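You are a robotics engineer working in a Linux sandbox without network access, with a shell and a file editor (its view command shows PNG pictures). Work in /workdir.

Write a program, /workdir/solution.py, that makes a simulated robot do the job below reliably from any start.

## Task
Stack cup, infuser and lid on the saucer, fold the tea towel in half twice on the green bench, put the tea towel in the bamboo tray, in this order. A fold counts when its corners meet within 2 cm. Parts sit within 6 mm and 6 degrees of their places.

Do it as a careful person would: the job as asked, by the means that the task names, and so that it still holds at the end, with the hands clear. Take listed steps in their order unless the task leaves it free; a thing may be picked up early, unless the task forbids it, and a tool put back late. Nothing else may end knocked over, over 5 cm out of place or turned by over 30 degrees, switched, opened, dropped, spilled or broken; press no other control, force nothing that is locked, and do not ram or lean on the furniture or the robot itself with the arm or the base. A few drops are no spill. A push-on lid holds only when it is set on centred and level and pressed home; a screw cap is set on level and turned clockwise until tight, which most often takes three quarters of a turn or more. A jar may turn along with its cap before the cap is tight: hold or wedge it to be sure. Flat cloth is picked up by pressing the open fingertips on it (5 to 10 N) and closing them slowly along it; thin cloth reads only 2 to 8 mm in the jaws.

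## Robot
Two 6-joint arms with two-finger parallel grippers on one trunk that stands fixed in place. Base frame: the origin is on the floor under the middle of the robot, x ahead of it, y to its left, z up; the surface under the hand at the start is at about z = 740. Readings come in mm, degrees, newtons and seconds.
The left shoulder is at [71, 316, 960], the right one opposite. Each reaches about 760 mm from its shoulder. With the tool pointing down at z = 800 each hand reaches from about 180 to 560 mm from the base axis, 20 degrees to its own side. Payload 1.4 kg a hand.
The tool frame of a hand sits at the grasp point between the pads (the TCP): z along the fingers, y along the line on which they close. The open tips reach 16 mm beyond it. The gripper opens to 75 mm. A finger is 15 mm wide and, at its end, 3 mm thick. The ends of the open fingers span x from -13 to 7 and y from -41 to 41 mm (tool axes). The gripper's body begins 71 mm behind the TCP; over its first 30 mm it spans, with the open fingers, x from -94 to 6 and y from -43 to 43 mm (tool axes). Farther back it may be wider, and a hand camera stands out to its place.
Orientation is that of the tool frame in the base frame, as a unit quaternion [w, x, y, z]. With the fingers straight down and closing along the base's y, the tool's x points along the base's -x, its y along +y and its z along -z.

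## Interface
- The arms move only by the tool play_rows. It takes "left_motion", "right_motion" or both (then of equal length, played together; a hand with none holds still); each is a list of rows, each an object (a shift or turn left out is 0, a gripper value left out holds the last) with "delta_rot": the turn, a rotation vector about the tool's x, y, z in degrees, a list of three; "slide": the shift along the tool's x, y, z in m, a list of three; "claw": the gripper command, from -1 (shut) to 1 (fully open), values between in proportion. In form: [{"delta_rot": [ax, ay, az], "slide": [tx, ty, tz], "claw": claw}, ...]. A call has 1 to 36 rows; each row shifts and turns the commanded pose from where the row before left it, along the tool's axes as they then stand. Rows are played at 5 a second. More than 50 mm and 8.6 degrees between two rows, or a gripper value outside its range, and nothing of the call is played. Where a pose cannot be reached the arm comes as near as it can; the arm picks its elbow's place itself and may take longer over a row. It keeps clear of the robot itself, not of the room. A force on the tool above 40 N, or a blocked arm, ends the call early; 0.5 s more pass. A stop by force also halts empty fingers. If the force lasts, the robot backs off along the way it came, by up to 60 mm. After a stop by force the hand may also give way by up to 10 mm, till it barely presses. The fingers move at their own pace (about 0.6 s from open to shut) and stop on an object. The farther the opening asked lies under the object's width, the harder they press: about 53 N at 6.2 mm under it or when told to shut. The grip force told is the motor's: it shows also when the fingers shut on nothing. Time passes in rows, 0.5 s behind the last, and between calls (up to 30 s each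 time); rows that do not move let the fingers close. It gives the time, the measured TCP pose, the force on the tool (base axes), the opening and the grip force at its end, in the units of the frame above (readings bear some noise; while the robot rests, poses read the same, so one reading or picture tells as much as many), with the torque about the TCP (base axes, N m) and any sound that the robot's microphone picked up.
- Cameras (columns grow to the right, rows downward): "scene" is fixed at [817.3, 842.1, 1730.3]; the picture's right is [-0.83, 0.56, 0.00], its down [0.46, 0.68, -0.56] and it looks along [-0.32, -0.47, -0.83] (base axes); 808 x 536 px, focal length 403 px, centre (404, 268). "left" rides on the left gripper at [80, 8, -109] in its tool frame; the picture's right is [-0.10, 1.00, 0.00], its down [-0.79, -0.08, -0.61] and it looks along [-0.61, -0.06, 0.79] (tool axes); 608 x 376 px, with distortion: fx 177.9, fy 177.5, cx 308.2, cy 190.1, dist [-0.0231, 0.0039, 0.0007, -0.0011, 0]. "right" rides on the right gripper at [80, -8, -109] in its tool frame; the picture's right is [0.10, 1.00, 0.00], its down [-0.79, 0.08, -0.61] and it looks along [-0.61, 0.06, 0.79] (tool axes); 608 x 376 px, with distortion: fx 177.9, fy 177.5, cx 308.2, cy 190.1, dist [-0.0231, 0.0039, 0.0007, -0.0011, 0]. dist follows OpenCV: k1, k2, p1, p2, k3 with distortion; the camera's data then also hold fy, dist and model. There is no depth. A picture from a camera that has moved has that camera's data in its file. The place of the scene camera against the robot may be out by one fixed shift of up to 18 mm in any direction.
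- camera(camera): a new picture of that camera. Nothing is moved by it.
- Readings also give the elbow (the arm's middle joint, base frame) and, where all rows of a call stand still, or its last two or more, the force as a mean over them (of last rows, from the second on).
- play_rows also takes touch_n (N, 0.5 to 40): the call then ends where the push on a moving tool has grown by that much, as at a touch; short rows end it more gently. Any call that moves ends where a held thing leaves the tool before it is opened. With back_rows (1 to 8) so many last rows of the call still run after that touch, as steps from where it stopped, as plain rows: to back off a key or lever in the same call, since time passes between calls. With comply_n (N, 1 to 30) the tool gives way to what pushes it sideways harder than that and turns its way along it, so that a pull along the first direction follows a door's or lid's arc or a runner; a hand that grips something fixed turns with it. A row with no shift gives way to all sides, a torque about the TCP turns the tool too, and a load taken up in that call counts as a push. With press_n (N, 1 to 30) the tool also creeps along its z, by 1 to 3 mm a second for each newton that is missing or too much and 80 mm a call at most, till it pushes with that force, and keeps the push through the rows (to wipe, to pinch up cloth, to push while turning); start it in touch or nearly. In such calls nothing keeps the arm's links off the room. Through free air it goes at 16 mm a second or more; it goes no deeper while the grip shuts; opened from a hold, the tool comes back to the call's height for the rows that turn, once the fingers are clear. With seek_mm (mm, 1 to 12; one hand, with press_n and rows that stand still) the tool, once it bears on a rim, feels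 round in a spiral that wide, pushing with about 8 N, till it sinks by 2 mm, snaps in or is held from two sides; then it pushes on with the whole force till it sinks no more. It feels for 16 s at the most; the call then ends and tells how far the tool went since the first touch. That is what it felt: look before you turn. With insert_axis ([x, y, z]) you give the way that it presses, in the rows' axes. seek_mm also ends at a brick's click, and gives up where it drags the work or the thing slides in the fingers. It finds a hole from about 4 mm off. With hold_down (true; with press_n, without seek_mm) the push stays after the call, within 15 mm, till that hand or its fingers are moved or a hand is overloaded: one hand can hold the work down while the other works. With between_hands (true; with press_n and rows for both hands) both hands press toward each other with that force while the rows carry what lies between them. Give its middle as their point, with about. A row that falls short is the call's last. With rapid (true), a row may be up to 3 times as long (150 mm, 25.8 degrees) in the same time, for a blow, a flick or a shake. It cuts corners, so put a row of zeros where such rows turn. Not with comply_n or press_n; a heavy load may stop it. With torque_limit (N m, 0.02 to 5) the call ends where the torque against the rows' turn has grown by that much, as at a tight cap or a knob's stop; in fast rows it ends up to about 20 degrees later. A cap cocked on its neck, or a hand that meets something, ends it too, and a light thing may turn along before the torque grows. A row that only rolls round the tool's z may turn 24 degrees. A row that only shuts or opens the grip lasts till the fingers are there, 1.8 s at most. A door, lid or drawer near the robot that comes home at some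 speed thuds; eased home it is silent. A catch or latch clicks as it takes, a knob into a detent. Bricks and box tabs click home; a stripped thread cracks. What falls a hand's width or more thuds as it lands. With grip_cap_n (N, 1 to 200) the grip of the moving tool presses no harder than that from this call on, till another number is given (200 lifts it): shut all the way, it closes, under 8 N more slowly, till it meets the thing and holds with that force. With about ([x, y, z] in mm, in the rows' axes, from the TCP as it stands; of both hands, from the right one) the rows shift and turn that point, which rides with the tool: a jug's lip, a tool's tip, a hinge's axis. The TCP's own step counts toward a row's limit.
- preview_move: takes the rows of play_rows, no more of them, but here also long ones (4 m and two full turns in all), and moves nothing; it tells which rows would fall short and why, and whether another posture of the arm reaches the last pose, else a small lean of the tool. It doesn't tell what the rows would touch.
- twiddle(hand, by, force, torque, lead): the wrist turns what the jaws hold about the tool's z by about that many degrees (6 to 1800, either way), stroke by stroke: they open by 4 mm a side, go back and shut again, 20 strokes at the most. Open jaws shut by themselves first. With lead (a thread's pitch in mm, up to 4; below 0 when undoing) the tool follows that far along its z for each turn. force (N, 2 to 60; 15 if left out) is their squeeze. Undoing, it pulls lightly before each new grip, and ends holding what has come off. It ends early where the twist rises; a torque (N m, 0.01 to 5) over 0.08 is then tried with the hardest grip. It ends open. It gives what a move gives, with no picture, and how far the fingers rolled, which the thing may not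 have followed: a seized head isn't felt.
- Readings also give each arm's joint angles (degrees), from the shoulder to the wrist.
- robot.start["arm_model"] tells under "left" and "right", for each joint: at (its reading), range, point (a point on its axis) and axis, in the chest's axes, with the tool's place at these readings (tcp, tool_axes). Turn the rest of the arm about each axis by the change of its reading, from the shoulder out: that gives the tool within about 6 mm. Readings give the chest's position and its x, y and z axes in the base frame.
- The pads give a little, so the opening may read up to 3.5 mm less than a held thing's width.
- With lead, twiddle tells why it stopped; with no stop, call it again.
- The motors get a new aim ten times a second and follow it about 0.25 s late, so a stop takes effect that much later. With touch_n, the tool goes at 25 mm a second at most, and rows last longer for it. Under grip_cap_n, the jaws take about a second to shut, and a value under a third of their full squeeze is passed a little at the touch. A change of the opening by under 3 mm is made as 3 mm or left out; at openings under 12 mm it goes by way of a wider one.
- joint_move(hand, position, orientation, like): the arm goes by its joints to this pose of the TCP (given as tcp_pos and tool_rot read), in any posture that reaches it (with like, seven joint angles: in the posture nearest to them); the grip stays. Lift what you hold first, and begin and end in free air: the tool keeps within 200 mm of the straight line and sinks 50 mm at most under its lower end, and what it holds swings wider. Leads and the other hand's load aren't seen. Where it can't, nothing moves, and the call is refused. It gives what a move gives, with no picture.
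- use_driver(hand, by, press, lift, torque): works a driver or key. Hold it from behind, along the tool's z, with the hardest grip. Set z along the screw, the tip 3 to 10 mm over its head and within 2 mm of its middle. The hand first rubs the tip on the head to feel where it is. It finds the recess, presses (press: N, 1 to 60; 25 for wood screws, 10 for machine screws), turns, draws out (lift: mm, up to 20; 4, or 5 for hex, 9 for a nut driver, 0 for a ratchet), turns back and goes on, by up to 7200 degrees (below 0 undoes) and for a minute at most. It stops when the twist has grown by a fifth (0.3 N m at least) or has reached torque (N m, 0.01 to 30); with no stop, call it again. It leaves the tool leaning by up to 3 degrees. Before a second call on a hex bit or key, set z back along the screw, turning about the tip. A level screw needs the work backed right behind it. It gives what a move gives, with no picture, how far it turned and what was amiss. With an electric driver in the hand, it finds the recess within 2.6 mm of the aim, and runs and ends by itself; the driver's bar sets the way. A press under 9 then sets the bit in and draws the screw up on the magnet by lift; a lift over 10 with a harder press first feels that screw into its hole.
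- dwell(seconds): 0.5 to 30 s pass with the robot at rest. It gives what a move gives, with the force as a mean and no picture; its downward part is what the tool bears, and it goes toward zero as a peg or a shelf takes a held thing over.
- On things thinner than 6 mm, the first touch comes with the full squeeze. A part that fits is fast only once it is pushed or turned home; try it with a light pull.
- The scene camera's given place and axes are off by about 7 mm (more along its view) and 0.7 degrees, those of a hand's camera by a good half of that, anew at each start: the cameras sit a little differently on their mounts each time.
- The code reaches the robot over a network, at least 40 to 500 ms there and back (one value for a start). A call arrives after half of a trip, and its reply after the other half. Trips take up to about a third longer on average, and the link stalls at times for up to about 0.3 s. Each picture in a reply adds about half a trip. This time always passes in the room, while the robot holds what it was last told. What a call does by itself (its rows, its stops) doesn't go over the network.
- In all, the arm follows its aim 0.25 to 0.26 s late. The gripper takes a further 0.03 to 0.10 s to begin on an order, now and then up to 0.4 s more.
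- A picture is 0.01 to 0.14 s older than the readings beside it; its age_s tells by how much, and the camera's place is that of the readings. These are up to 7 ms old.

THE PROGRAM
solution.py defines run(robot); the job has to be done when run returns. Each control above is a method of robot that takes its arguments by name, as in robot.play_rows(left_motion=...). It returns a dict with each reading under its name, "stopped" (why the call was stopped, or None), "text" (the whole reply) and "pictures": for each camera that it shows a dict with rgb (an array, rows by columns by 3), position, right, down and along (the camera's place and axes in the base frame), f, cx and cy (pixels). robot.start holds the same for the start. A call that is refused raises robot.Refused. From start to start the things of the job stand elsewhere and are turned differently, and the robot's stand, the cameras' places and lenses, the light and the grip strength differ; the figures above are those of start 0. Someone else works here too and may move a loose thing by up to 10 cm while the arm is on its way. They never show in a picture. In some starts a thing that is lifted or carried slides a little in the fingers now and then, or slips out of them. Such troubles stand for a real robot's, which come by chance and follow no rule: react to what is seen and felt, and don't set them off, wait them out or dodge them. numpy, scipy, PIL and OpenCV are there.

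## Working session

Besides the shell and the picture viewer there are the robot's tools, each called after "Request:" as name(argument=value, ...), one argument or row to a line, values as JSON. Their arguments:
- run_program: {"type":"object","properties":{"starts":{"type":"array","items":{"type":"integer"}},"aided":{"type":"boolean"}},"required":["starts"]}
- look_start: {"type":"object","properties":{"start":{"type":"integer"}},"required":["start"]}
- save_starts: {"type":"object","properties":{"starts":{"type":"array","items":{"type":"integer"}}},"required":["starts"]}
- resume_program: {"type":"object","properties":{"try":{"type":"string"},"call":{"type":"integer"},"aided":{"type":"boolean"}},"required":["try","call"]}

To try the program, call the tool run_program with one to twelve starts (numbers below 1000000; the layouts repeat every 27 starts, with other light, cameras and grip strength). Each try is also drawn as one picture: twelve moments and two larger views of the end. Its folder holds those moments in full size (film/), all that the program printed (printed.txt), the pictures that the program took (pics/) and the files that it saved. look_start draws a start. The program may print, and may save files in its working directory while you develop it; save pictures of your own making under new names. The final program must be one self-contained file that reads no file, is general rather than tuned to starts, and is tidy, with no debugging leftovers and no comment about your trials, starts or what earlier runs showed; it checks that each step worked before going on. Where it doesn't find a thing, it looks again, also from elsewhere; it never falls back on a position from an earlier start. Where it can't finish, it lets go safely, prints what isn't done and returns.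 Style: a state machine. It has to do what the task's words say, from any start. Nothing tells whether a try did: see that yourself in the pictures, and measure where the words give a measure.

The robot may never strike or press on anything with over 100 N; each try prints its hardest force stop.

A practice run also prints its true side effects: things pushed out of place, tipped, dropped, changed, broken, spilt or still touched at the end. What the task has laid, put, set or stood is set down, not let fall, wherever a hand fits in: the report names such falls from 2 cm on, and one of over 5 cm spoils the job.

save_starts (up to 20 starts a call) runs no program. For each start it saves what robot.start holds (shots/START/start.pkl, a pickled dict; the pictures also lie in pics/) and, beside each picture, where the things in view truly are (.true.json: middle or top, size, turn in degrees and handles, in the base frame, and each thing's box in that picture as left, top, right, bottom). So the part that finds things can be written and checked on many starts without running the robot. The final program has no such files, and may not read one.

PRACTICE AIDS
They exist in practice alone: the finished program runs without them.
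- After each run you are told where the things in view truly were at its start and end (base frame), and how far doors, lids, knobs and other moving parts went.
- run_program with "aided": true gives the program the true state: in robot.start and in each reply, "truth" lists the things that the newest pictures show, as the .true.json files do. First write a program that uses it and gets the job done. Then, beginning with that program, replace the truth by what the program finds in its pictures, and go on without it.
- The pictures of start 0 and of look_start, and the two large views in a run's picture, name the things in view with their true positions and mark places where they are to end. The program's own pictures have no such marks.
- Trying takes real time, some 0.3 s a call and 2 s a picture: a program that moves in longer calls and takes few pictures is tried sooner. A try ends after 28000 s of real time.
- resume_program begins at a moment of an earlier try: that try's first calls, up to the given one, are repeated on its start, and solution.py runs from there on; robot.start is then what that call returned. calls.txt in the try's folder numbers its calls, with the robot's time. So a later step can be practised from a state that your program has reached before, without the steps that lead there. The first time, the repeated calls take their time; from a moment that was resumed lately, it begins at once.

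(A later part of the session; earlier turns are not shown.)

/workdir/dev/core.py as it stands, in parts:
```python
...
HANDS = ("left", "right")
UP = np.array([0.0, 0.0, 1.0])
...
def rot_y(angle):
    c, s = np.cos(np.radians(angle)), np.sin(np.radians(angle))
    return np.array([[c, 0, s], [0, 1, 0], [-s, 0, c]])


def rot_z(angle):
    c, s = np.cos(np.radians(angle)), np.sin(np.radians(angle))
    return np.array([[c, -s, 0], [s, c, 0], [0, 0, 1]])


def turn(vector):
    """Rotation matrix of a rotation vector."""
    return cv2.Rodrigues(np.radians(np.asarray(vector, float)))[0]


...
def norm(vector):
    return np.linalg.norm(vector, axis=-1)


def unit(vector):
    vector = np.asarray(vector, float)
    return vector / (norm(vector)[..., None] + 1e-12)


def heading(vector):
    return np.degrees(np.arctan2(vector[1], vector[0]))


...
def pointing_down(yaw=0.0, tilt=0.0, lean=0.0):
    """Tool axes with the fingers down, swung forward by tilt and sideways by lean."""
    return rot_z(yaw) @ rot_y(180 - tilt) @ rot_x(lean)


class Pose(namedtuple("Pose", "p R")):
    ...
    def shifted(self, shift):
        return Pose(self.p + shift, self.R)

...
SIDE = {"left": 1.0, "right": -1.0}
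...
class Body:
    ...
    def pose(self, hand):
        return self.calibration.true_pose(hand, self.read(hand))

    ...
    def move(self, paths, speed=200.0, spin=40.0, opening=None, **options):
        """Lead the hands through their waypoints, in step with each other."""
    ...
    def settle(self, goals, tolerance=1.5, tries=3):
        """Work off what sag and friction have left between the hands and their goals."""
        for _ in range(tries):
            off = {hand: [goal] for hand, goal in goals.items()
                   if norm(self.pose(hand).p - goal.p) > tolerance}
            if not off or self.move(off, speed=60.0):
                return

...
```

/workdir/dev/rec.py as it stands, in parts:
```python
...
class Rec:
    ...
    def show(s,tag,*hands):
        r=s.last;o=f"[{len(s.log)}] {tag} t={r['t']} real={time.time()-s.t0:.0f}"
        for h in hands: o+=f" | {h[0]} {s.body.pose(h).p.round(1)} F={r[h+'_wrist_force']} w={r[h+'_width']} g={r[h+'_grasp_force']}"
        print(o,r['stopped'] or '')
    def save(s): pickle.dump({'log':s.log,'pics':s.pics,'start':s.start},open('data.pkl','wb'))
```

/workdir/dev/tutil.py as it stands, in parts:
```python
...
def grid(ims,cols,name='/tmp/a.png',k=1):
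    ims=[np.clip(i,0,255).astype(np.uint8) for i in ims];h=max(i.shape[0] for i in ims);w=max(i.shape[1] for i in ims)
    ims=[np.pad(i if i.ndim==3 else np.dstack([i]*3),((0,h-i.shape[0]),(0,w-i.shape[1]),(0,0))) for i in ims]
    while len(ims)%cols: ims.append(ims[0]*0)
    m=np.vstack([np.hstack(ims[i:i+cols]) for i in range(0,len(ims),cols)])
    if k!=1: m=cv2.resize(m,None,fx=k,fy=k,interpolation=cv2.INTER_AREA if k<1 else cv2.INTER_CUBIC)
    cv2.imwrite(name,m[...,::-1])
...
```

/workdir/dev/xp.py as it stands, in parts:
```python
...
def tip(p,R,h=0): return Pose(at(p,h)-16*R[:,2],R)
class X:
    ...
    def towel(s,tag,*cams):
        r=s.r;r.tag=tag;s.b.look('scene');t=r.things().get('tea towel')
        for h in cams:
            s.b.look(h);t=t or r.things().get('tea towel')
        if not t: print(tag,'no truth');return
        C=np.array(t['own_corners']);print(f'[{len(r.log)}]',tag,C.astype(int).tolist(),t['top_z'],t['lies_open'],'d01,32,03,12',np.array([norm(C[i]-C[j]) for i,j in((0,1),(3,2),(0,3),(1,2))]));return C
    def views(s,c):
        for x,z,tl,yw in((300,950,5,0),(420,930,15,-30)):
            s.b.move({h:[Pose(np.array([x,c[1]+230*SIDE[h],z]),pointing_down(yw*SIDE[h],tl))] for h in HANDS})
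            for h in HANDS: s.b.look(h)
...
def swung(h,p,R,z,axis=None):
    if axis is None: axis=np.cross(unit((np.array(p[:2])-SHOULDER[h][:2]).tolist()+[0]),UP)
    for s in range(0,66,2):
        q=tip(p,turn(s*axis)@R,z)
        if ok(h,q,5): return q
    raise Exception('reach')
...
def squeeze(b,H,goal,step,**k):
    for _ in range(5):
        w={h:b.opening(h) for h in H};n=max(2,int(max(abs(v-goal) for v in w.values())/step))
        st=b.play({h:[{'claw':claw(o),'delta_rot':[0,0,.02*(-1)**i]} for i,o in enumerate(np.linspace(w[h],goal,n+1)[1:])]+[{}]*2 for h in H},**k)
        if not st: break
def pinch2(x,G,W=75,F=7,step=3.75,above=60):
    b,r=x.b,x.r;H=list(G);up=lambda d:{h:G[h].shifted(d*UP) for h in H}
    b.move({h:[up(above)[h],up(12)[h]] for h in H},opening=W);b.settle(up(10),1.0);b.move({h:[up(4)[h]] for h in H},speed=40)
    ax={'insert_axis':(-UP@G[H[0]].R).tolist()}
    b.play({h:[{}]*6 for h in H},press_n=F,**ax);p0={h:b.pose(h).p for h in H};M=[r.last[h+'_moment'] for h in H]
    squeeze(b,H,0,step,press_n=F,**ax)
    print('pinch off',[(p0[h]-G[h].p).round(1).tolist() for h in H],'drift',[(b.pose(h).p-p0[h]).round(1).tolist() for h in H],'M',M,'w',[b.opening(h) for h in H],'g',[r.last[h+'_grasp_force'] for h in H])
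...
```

View /tmp/a.png

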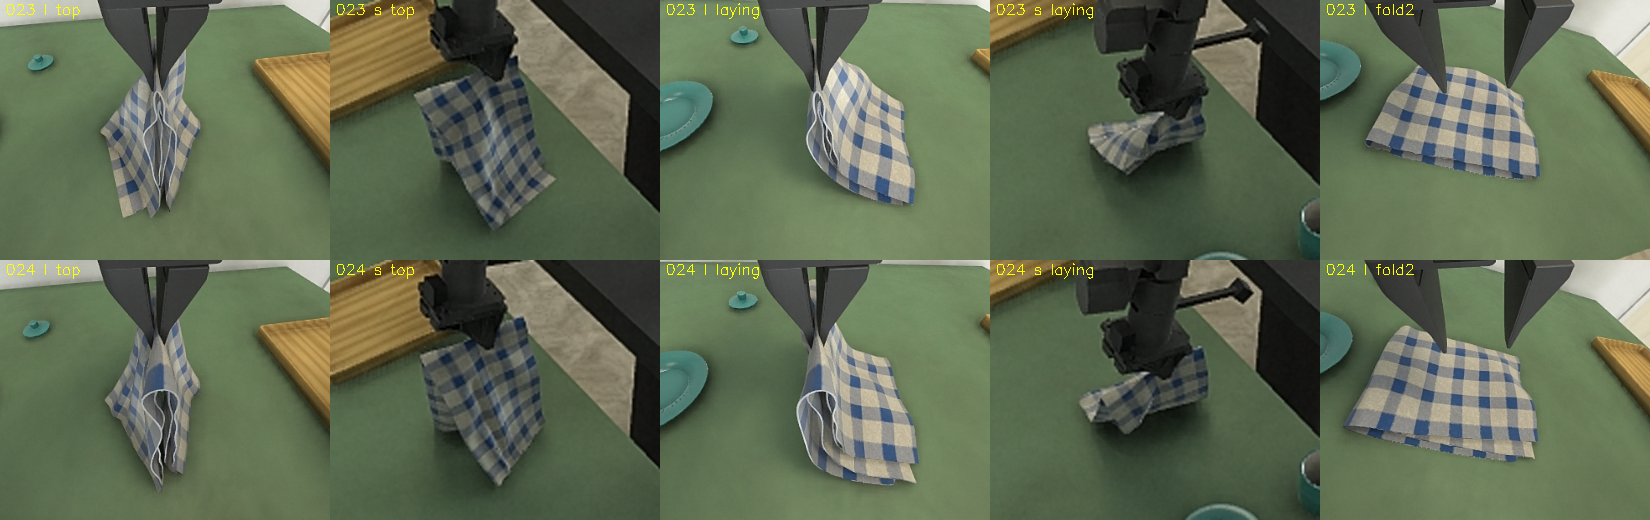

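```bash
cd /workdir
cat >> dev/xp.py <<'E'
def gaps(C): return max(norm(a-b) for a in C for b in C).round(1)
def fold1(x,W=60,F=6,inset=40,x0=None):
    b,r=x.b,x.r
    C=x.towel('start');c=C.mean(0);x.views(c)
    bench=b.calibration.bench.p;edge=bench[0]-350;wall=bench[1]-258
    ex=unit(C[1]+C[2]-C[0]-C[3]);ex[2]=0;ey=np.cross(UP,ex);yaw=heading(ex)
    pts={'right':(C[0]+C[1])/2+inset*ey,'left':(C[2]+C[3])/2-inset*ey}
    pinch2(x,{h:tip(pts[h],pointing_down(yaw-90*SIDE[h],0)) for h in HANDS},W=W,F=F);C=x.towel('pinched',*HANDS)
    print('leaves',[((C[i]-b.pose(h).p)@ex).round(1) for i,h in enumerate(['right','right','left','left'])])
    half=norm(pts['left']-pts['right'])/2;hang=156-W/2
    x0=x0 or max(edge+60,285);cy=wall+228+22
    P=lambda cx,y,z,yw,l=0:{h:swung(h,np.array([cx,y,0])+SIDE[h]*half*rot_z(yw)[:,1],rot_z(yw)@rot_y(l)@pointing_down(-90*SIDE[h],0),z) for h in HANDS}
    def go(L,**k):
        Q=[P(*a) for a in L];st=b.move({h:[q[h] for q in Q] for h in HANDS},**k)
        if st: print(st)
    e=x0+hang
    go([(c[0],c[1],60,yaw),(c[0]*.7+.3*(e-220),c[1],hang,yaw/2),(e-220,cy,hang+42,0)],speed=120);x.towel('top',*HANDS)
    go([(e-130,cy,hang-2,0),(e-75,cy,.72*hang,0),(e-40,cy,.38*hang,0),(e-18,cy,18,0),(e,cy,10,0)],speed=120)
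    squeeze(b,HANDS,45,12)
    b.move({h:[b.pose(h).shifted(40*UP+np.array([15,0,0])),b.pose(h).shifted(130*UP)] for h in HANDS},speed=150)
    return x.towel('strip',*HANDS)
def fold2(x,C,u=35,tl=10,F=5,H=195,run=265,dx=0):
    b,r=x.b,x.r;h='right';wall=b.calibration.bench.p[1]-258
    A=(C[0]+C[1])/2;B=(C[2]+C[3])/2;ey=unit(B-A);ey[2]=0;ex=np.cross(ey,UP);yaw=heading(ex)
    m=(A+B)/2+u*ex;R=pointing_down(yaw,tl)
    b.move({'left':[Pose(np.array([400,m[1]+330,930.]),pointing_down(-70,35))],'right':[swung(h,m,R,100)]})
    pinch2(x,{h:tip(m,R)},F=F);C=x.towel('pinched2',*HANDS);print('leaves',(C-b.pose(h).p)@ey)
    v0=max(0,wall+65+run-m[1])
    P=lambda v,z,l=0,k=1:swung(h,m+v*ey+k*dx*ex,turn(l*ex)@R,z)
    b.move({h:[P(0,70,k=0),P(v0*.4,140,k=.5),P(v0,H)]},speed=100);b.settle({h:P(v0,H)},3);r.show('top',h);print('dir',b.pose(h).R[:,2]*57);x.towel('top2',*HANDS)
    k=run/265
    b.move({h:[P(v0-55*k,H-3),P(v0-120*k,.9*H),P(v0-178*k,.68*H,5)]},speed=100);x.towel('laying2',*HANDS)
    b.move({h:[P(v0-222*k,.38*H,12),P(v0-245*k,.15*H,20),P(v0-255*k,12,20),P(v0-run,10,20)]},speed=100);r.show('down',h)
    squeeze(b,[h],45,10);end=b.pose(h)
    b.move({h:[end.shifted(45*UP-10*ey),end.shifted(120*UP+60*ey)]},speed=150)
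    C=x.towel('fold2',*HANDS);print('GAP',gaps(C));return C
E
cat > solution.py <<'E'
import sys;sys.path.insert(0,'/workdir/dev')
from xp import *
def run(robot):
    x=X(robot)
    try: fold2(x,fold1(x))
    finally: x.r.save()
E
```

```text
(no output)
```

Request:
run_program(
  starts=[0,12],
  aided=true,
)

```text
start 0: the program ran to its end; ended at 78 s after 53 calls; force stops 0; side effects: none; picture: runs/025_start0/film.png
truly, at the start (base frame, mm): saucer middle [477.0, 398.0, 748.0], turned -87.0 degrees; infuser cup middle [308.0, 425.0, 776.0], turned 109.0 degrees; steel infuser middle [432.0, 558.0, 769.0], turned 110.0 degrees; cup lid middle [693.0, 327.0, 755.0], turned -67.0 degrees; tea towel middle [421.0, 46.0, 741.0], its own corners [[256.0, -173.0, 741.0], [566.0, -190.0, 741.0], [589.0, 267.0, 741.0], [275.0, 281.0, 743.0]], 99% lying open; green bench top [595.0, 50.0, 740.0], turned -90.0 degrees; linen tray top [445.0, -320.0, 745.0], turned -90.0 degrees; bamboo tray middle [445.0, -320.0, 755.0], turned -90.0 degrees
truly, at the end (base frame, mm): saucer middle [477.0, 398.0, 748.0], turned -87.0 degrees; infuser cup middle [308.0, 425.0, 776.0], turned 109.0 degrees; steel infuser middle [432.0, 558.0, 769.0], turned 110.0 degrees; cup lid middle [693.0, 327.0, 755.0], turned -67.0 degrees; tea towel middle [351.0, -44.0, 746.0], its own corners [[246.0, 32.0, 741.0], [262.0, 66.0, 743.0], [251.0, 42.0, 747.0], [279.0, 44.0, 757.0]], 27% lying open; green bench top [595.0, 50.0, 740.0], turned -90.0 degrees; linen tray top [445.0, -320.0, 745.0], turned -90.0 degrees; bamboo tray middle [445.0, -320.0, 755.0], turned -90.0 degrees
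[1] start [[256, -173, 741], [566, -190, 741], [589, 267, 741], [275, 281, 743]] 752.0 0.99 d01,32,03,12 [310.5 314.3 454.4 457.6]
pinch off [[0.2, 0.9, 1.5], [-0.5, -0.9, 2.7]] drift [[-3.4, 1.8, 0.2], [1.3, -0.8, 0.0]] M [[-0.06, 0.08, 0.02], [0.04, -0.11, 0.01]] w [2.1, 8.6] g [40.2, 50.0]
[17] pinched [[281, -177, 741], [543, -192, 741], [578, 264, 741], [298, 279, 743]] 764.0 0.88 d01,32,03,12 [262.4 280.4 456.3 457.3]
leaves [np.float64(-130.2), np.float64(132.2), np.float64(149.2), np.float64(-131.2)]
[21] top [[207, -181, 774], [252, -189, 769], [238, 266, 742], [210, 266, 772]] 923.0 0.11 d01,32,03,12 [ 46.  41. 447. 456.]
[27] strip [[301, -183, 743], [295, -193, 742], [274, 265, 741], [306, 269, 745]] 756.0 0.52 d01,32,03,12 [ 11.7  32.5 452.  458.5]
pinch off [[0.2, 0.7, 3.9]] drift [[1.2, 4.4, -0.2]] M [[-0.26, 0.07, -0.01]] w [3.4] g [32.8]
[38] pinched2 [[268, -140, 743], [280, -169, 742], [260, 234, 741], [289, 238, 745]] 772.0 0.48 d01,32,03,12 [ 31.4  29.5 378.6 403.5]
leaves [-184.2 -213.5  189.8  193.3]
[40] top t=61.4 real=181 | r [322.7 120.3 948.3] F=[3.6, 5.8, 1.0] w=3.4 g=32.2 
dir [ 13.    4.6 -55.3]
[43] top2 [[257, 103, 745], [255, 64, 741], [261, 119, 741], [287, 134, 743]] 958.0 0.15 d01,32,03,12 [39.3 30.1 43.2 55.3]
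[47] laying2 [[248, 33, 741], [259, 64, 744], [251, 43, 747], [279, 48, 758]] 899.0 0.17 d01,32,03,12 [33.  30.5 38.4 22.7]
[48] down t=70.8 real=227 | r [ 332.7 -146.7  765.8] F=[-1.6, 0.9, 2.5] w=3.4 g=32.5 
[53] fold2 [[246, 32, 741], [262, 66, 743], [251, 42, 747], [279, 44, 757]] 765.0 0.27 d01,32,03,12 [37.6 29.8 38.6 26.7]
GAP 38.6

start 12: the program ran to its end; ended at 74 s after 53 calls; force stops 0; side effects: none; picture: runs/025_start12/film.png
truly, at the start (base frame, mm): saucer middle [291.0, 284.0, 748.0], turned -21.0 degrees; infuser cup middle [503.0, 393.0, 776.0], turned -175.0 degrees; steel infuser middle [667.0, 73.0, 769.0], turned 131.0 degrees; cup lid middle [657.0, 306.0, 755.0], turned 75.0 degrees; tea towel middle [390.0, -107.0, 741.0], its own corners [[239.0, -336.0, 741.0], [549.0, -333.0, 741.0], [543.0, 124.0, 741.0], [229.0, 118.0, 743.0]], 99% lying open; green bench top [545.0, -100.0, 740.0], turned -90.0 degrees; linen tray top [395.0, -470.0, 745.0], turned -90.0 degrees
truly, at the end (base frame, mm): saucer middle [291.0, 284.0, 748.0], turned -21.0 degrees; infuser cup middle [503.0, 393.0, 776.0], turned -175.0 degrees; steel infuser middle [667.0, 73.0, 769.0], turned 131.0 degrees; cup lid middle [657.0, 306.0, 755.0], turned 75.0 degrees; tea towel middle [350.0, -198.0, 746.0], its own corners [[257.0, -116.0, 741.0], [290.0, -109.0, 741.0], [294.0, -75.0, 741.0], [257.0, -98.0, 742.0]], 27% lying open; green bench top [545.0, -100.0, 740.0], turned -90.0 degrees; linen tray top [395.0, -470.0, 745.0], turned -90.0 degrees; bamboo tray middle [395.0, -470.0, 755.0], turned -90.0 degrees
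[1] start [[239, -336, 741], [549, -333, 741], [543, 124, 741], [229, 118, 743]] 752.0 0.99 d01,32,03,12 [310.  314.1 454.1 457. ]
pinch off [[0.0, -0.1, -0.1], [-1.0, -1.6, 0.5]] drift [[1.4, -1.8, 0.1], [-1.3, -1.7, 0.0]] M [[-0.02, 0.16, -0.02], [0.01, -0.21, 0.02]] w [2.4, 1.9] g [51.1, 50.8]
[19] pinched [[260, -336, 741], [543, -323, 741], [500, 132, 741], [258, 120, 743]] 778.0 0.87 d01,32,03,12 [283.3 242.3 456.  457. ]
leaves [np.float64(-130.0), np.float64(153.1), np.float64(114.1), np.float64(-128.1)]
[23] top [[198, -329, 763], [207, -319, 761], [193, 136, 800], [183, 123, 766]] 938.0 0.1 d01,32,03,12 [ 13.6  37.7 452.3 456.9]
[29] strip [[281, -330, 741], [281, -320, 741], [318, 136, 741], [282, 125, 742]] 755.0 0.52 d01,32,03,12 [ 10.   37.7 455.  457.5]
pinch off [[-0.5, -0.1, 2.7]] drift [[1.2, 2.7, -0.3]] M [[0.15, 0.03, 0.01]] w [2.7] g [50.9]
[38] pinched2 [[257, -282, 741], [271, -290, 741], [307, 115, 741], [270, 95, 743]] 776.0 0.46 d01,32,03,12 [ 16.1  42.1 377.2 406.6]
leaves [-188.9 -196.3  209.9  188.4]
[40] top t=61.6 real=193 | r [326.  -25.6 948.6] F=[-1.8, -0.7, -2.1] w=2.7 g=50.6 
dir [  9.8  -1.  -56.1]
[43] top2 [[279, -26, 741], [285, -50, 741], [295, 18, 741], [267, -12, 743]] 962.0 0.14 d01,32,03,12 [24.7 41.1 18.5 68.7]
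[47] laying2 [[258, -118, 741], [287, -107, 741], [285, -73, 741], [252, -102, 743]] 901.0 0.18 d01,32,03,12 [31.  44.  17.2 34.1]
[48] down t=68.8 real=234 | r [ 315.1 -291.5  765.5] F=[-2.0, 1.2, 2.0] w=2.7 g=51.2 
[53] fold2 [[257, -116, 741], [290, -109, 741], [294, -75, 741], [257, -98, 742]] 770.0 0.27 d01,32,03,12 [33.7 43.6 18.  34.2]
GAP 55.2
```

```bash
cd /workdir; python3 - <<'E'
import sys;sys.path.insert(0,'dev')
from tutil import *
ims=[]
for run,cam,tag in (('025_start0','left','pinched'),('025_start0','right','pinched'),('025_start12','left','pinched'),('025_start12','right','pinched'),('023_start0','left','top'),('024_start0','left','laying')):
    d=pickle.load(open(f'runs/{run}/data.pkl','rb'))
    p=[p for p in d['pics'] if p['cam']==cam and p['tag']==tag][-1]
    im=np.array(p['rgb']).astype(np.uint8)[::-1,::-1][180:345,215:395]
    ims.append(cv2.resize(im,None,fx=2.6,fy=2.6,interpolation=cv2.INTER_CUBIC))
grid(ims,3)
E
```

```text
(no output)
```

View /tmp/a.png

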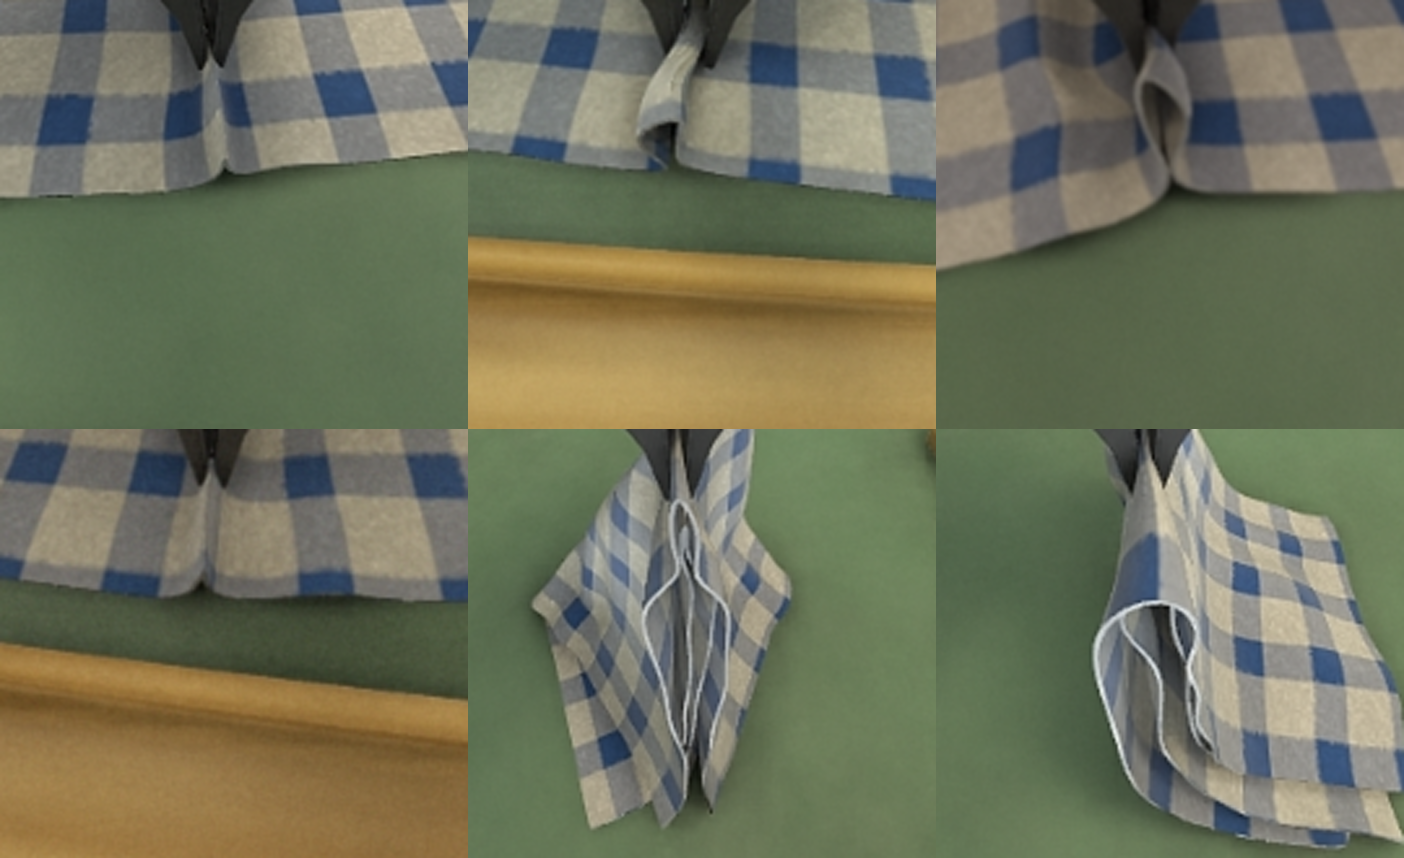

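```bash
cd /workdir; ls; ls src dev; wc -l src/*.py dev/*.py
```

```text
dev
pics
runs
shots
solution.py
src
start0
dev:
__pycache__
build.py
core.py
fit2.py
fit3.py
fitk.py
gt.py
gt3.py
lib0.py
queue.txt
rec.py
tutil.py
xp.py

src:
a_geometry.py
b_pictures.py
c_body.py
  179 src/a_geometry.py
  353 src/b_pictures.py
  104 src/c_body.py
    4 dev/build.py
  636 dev/core.py
   36 dev/fit2.py
   32 dev/fit3.py
   37 dev/fitk.py
   56 dev/gt.py
   13 dev/gt3.py
   72 dev/lib0.py
   26 dev/rec.py
   25 dev/tutil.py
  116 dev/xp.py
 1689 total
```

```bash
cd /workdir; cat src/a_geometry.py src/c_body.py
```

```text
"""Stack a tea set on its saucer, fold a tea towel twice and lay it in the tray.

All lengths are in mm and all angles in degrees. The arms' readings are off by some degrees,
so every picture also refines a model of those errors against the edges of the bench, and all
planning is done in the corrected frame.
"""
from collections import namedtuple

import cv2
import numpy as np
from scipy.ndimage import gaussian_filter1d, map_coordinates, uniform_filter1d
from scipy.spatial.transform import Rotation

HANDS = ("left", "right")
UP = np.array([0.0, 0.0, 1.0])
BENCH_Z = 740.0
BENCH_HALF = np.array([350.0, 600.0])


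# ---------------------------------------------------------------------------- geometry

def rot_x(angle):
    c, s = np.cos(np.radians(angle)), np.sin(np.radians(angle))
    return np.array([[1, 0, 0], [0, c, -s], [0, s, c]])


def rot_y(angle):
    c, s = np.cos(np.radians(angle)), np.sin(np.radians(angle))
    return np.array([[c, 0, s], [0, 1, 0], [-s, 0, c]])


def rot_z(angle):
    c, s = np.cos(np.radians(angle)), np.sin(np.radians(angle))
    return np.array([[c, -s, 0], [s, c, 0], [0, 0, 1]])


def turn(vector):
    """Rotation matrix of a rotation vector."""
    return cv2.Rodrigues(np.radians(np.asarray(vector, float)))[0]


def turn_of(matrix):
    """Rotation vector of a rotation matrix."""
    return Rotation.from_matrix(matrix).as_rotvec(degrees=True)


def norm(vector):
    return np.linalg.norm(vector, axis=-1)


def unit(vector):
    vector = np.asarray(vector, float)
    return vector / (norm(vector)[..., None] + 1e-12)


def heading(vector):
    return np.degrees(np.arctan2(vector[1], vector[0]))


def towards(angle):
    return rot_z(angle)[:, 0]


def wrap(angle):
    return (angle + 180) % 360 - 180


def at(point, height):
    """The point that lies a given height over the bench at this place."""
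    return np.array([point[0], point[1], BENCH_Z + height])


def pointing_down(yaw=0.0, tilt=0.0, lean=0.0):
    """Tool axes with the fingers down, swung forward by tilt and sideways by lean."""
    return rot_z(yaw) @ rot_y(180 - tilt) @ rot_x(lean)


class Pose(namedtuple("Pose", "p R")):
    def __matmul__(self, other):
        return Pose(self.p + self.R @ other.p, self.R @ other.R)

    def inverse(self):
        return Pose(-self.R.T @ self.p, self.R.T)

    def apply(self, points):
        return np.asarray(points, float) @ self.R.T + self.p

    def shifted(self, shift):
        return Pose(self.p + shift, self.R)

    def nudged(self, twist):
        return Pose(self.p + twist[:3], turn(twist[3:6]) @ self.R)

    def twist_to(self, other):
        return np.r_[other.p - self.p, turn_of(other.R @ self.R.T)]


def jacobian(function, x, step=1e-3):
    value = function(x)
    columns = [(function(x + step * e) - value) / step for e in np.eye(len(x))]
    return value, np.array(columns).T


def robust_fit(residuals, start, mean, prior, scale, rounds=4):
    """Minimise Cauchy-weighted residuals under a Gaussian prior (given as information).

    Returns the optimum and the information that the residuals add there."""
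    x = np.array(start, float)
    r, J = jacobian(residuals, x)
    for _ in range(rounds):
        weight = 1 / (1 + (r / scale) ** 2) / max(1.0, scale)
        information = J.T @ (J * weight[:, None])
        x = x - np.linalg.solve(information + prior, J.T @ (weight * r) + prior @ (x - mean))
        r = residuals(x)
    return x, information


# ---------------------------------------------------------------------------- the arms

SIDE = {"left": 1.0, "right": -1.0}
SHOULDER = {hand: np.array([60.0, 300.0 * side, 960.0]) for hand, side in SIDE.items()}
UPPER_ARM, FOREARM, WRIST = 264.0, np.array([-60.0, 0.0, 245.0]), 74.0
TOOL = np.array([44.0, 0.0, 166.3])
JOINT_LOW = np.array([-148.0, -88.0, 2.0, -88.0, 2.0, -118.0])
JOINT_HIGH = np.array([173.0, 118.0, 175.0, 88.0, 178.0, 118.0])
TIP = 16.0
FULL_OPENING = 75.0
CAMERA_MOUNT = {
    hand: Pose(np.array([80.0, 7.9 * side, -109.5]),
               rot_z(-90 + 5.6 * side) @ rot_x(37.76) @ rot_z(179.9))
    for hand, side in SIDE.items()}


def forward(hand, q):
    """The tool's pose and a point and axis for each joint."""
    sign = -SIDE[hand]
    R = rot_z(sign * q[0])
    p = SHOULDER[hand]
    points, axes = [p], [sign * UP]
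    for link, angle in (([20.0, 0, 0], q[1]), ([0, 0, UPPER_ARM], q[2]), (FOREARM, q[3])):
        p, R = p + R @ link, R @ rot_y(angle)
        points.append(p)
        axes.append(R[:, 1])
    p = p + WRIST * R[:, 2]
    R = R @ rot_x(sign * (q[4] - 90))
    points += [p, p]
    axes += [sign * R[:, 0], sign * R[:, 2]]
    R = R @ rot_z(sign * q[5])
    return Pose(p + R @ TOOL, R), np.array(points), np.array(axes)


def inverse(hand, pose):
    """Joint angles for a tool pose, and by how far the pose lies beyond the arm's length."""
    sign = -SIDE[hand]
    wrist = pose.p - pose.R @ TOOL - SHOULDER[hand]
    azimuth = heading(wrist)
    A = rot_z(-azimuth) @ pose.R
    swing = np.degrees(np.arcsin(np.clip(-A[1, 2], -1, 1)))
    pitch = np.degrees(np.arctan2(A[0, 2], A[2, 2])) % 360
    roll = heading(((rot_y(pitch) @ rot_x(swing)).T @ A)[:, 0])
    out = norm(wrist[:2]) - 20 - WRIST * np.sin(np.radians(pitch))
    rise = wrist[2] - WRIST * np.cos(np.radians(pitch))
    fore, span = norm(FOREARM), np.hypot(out, rise)
    cosine = (span ** 2 - UPPER_ARM ** 2 - fore ** 2) / (2 * UPPER_ARM * fore)
    bend = np.arccos(np.clip(cosine, -1, 1))
    shoulder = np.degrees(np.arctan2(out, rise)
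                          - np.arctan2(fore * np.sin(bend), UPPER_ARM + fore * np.cos(bend)))
    elbow = np.degrees(bend + np.arctan2(-FOREARM[0], FOREARM[2]))
    q = [sign * azimuth, shoulder, elbow, pitch - shoulder - elbow, 90 + sign * swing, sign * roll]
    return np.array(q), span - UPPER_ARM - fore


def gravity_torques(hand, q):
    """What the links' weight asks of the four middle joints, in N m."""
    tool, points, axes = forward(hand, q)
    centres = np.array([*((points[1:4] + points[2:5]) / 2), points[4] + 54 * tool.R[:, 2]])
    weights = 9.81e-3 * np.array([1.24, 0.85, 0.46, 1.1])
    arms = np.array([weights[j:] @ (centres[j:] - points[j + 1]) for j in range(4)])
    return arms[:, 0] * axes[1:5, 1] - arms[:, 1] * axes[1:5, 0]


# ---------------------------------------------------------------------------- moving and looking

ROW_TIME = 0.2
ROWS_PER_CALL = 36


def claw(opening):
    return float(np.clip(2 * opening / FULL_OPENING - 1, -1, 1))


def camera_pose(data):
    u, _, v = np.linalg.svd(np.c_[data["right"], data["down"], data["along"]])
    return Pose(np.array(data["position"], float), u @ v)


class Body:
    """Both arms and all cameras, spoken to in the corrected frame."""

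    def __init__(self, robot):
        self.robot, self.state = robot, robot.start
        self.chroma = {}
        pictures = robot.start["pictures"]
        scene = Picture(pictures["scene"], camera_pose(pictures["scene"]))
        scene.hide_beam()
        self.calibration = Calibration(find_bench(scene))
        for name in ("scene",) + HANDS:
            self.develop(name, pictures[name])

    def call(self, control, **arguments):
        self.state = getattr(self.robot, control)(**arguments)
        return self.state["stopped"]

    def read(self, hand):
        w, x, y, z = self.state[hand + "_tool_rot"]
        return Pose(np.array(self.state[hand + "_tcp_pos"], float),
                    Rotation.from_quat([x, y, z, w]).as_matrix())

    def pose(self, hand):
        return self.calibration.true_pose(hand, self.read(hand))

    def opening(self, hand):
        return self.state[hand + "_width"]

    def look(self, name):
        return self.develop(name, self.robot.camera(camera=name)["pictures"][name])

    def develop(self, name, data):
        """Make a Picture of a camera's data, and learn from it where that camera is."""
        calibration, read = self.calibration, camera_pose(data)
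        if name != "scene":
            read = Pose(self.read(name).p, read.R @ CAMERA_MOUNT[name].R.T)
        pose = calibration.camera(name, read)(calibration.x[calibration.PART[name]])
        picture = Picture(data, pose, self.chroma.get(name))
        self.chroma[name] = picture.bench_chroma
        if name != "scene":
            if self.opening(name) > FULL_OPENING - 2 and not calibration.knows_mount(name):
                calibration.fit_fingers(name, picture, self.opening(name))
            picture.hide_hand(calibration.mount(name), self.opening(name))
        picture.hide_beam()
        calibration.fit_bench(name, read, picture)
        return picture

    def play(self, rows, **options):
        """Play rows of equal length for one hand or both. Returns why they stopped early."""
        for first in range(0, len(next(iter(rows.values()))), ROWS_PER_CALL):
            motions = {hand + "_motion": some[first:first + ROWS_PER_CALL]
                       for hand, some in rows.items()}
            stopped = self.call("play_rows", **motions, **options)
            if stopped:
                return stopped
        return None

    def move(self, paths, speed=200.0, spin=40.0, opening=None, **options):
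        """Lead the hands through their waypoints, in step with each other."""
        reads = [[self.read(hand)] + [self.calibration.read_pose(hand, pose) for pose in path]
                 for hand, path in paths.items()]
        rows = {hand: [] for hand in paths}
        grip = {} if opening is None else {"claw": claw(opening)}
        for starts, ends in zip(zip(*reads), list(zip(*reads))[1:]):
            twists = np.array([a.twist_to(b) for a, b in zip(starts, ends)])
            seconds = max(norm(twists[:, :3]).max() / speed, norm(twists[:, 3:]).max() / spin)
            count = max(1, int(np.ceil(seconds / ROW_TIME)))
            for hand, start, step in zip(paths, starts, twists / count):
                for k in range(count):
                    axes = start.nudged(k * step).R
                    rows[hand].append({"slide": (step[:3] @ axes / 1000).tolist(),
                                       "delta_rot": (step[3:] @ axes).tolist(), **grip})
        return self.play(rows, **options)

    def settle(self, goals, tolerance=1.5, tries=3):
        """Work off what sag and friction have left between the hands and their goals."""
        for _ in range(tries):
            off = {hand: [goal] for hand, goal in goals.items()
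                   if norm(self.pose(hand).p - goal.p) > tolerance}
            if not off or self.move(off, speed=60.0):
                return

    def grip(self, hands, opening, rows=1, **options):
        """Open or shut the fingers, evenly over a number of rows."""
        return self.play({hand: [{"claw": claw(width)} for width in
                                 np.linspace(self.opening(hand), opening, rows + 1)[1:]]
                          for hand in hands}, **options)
```

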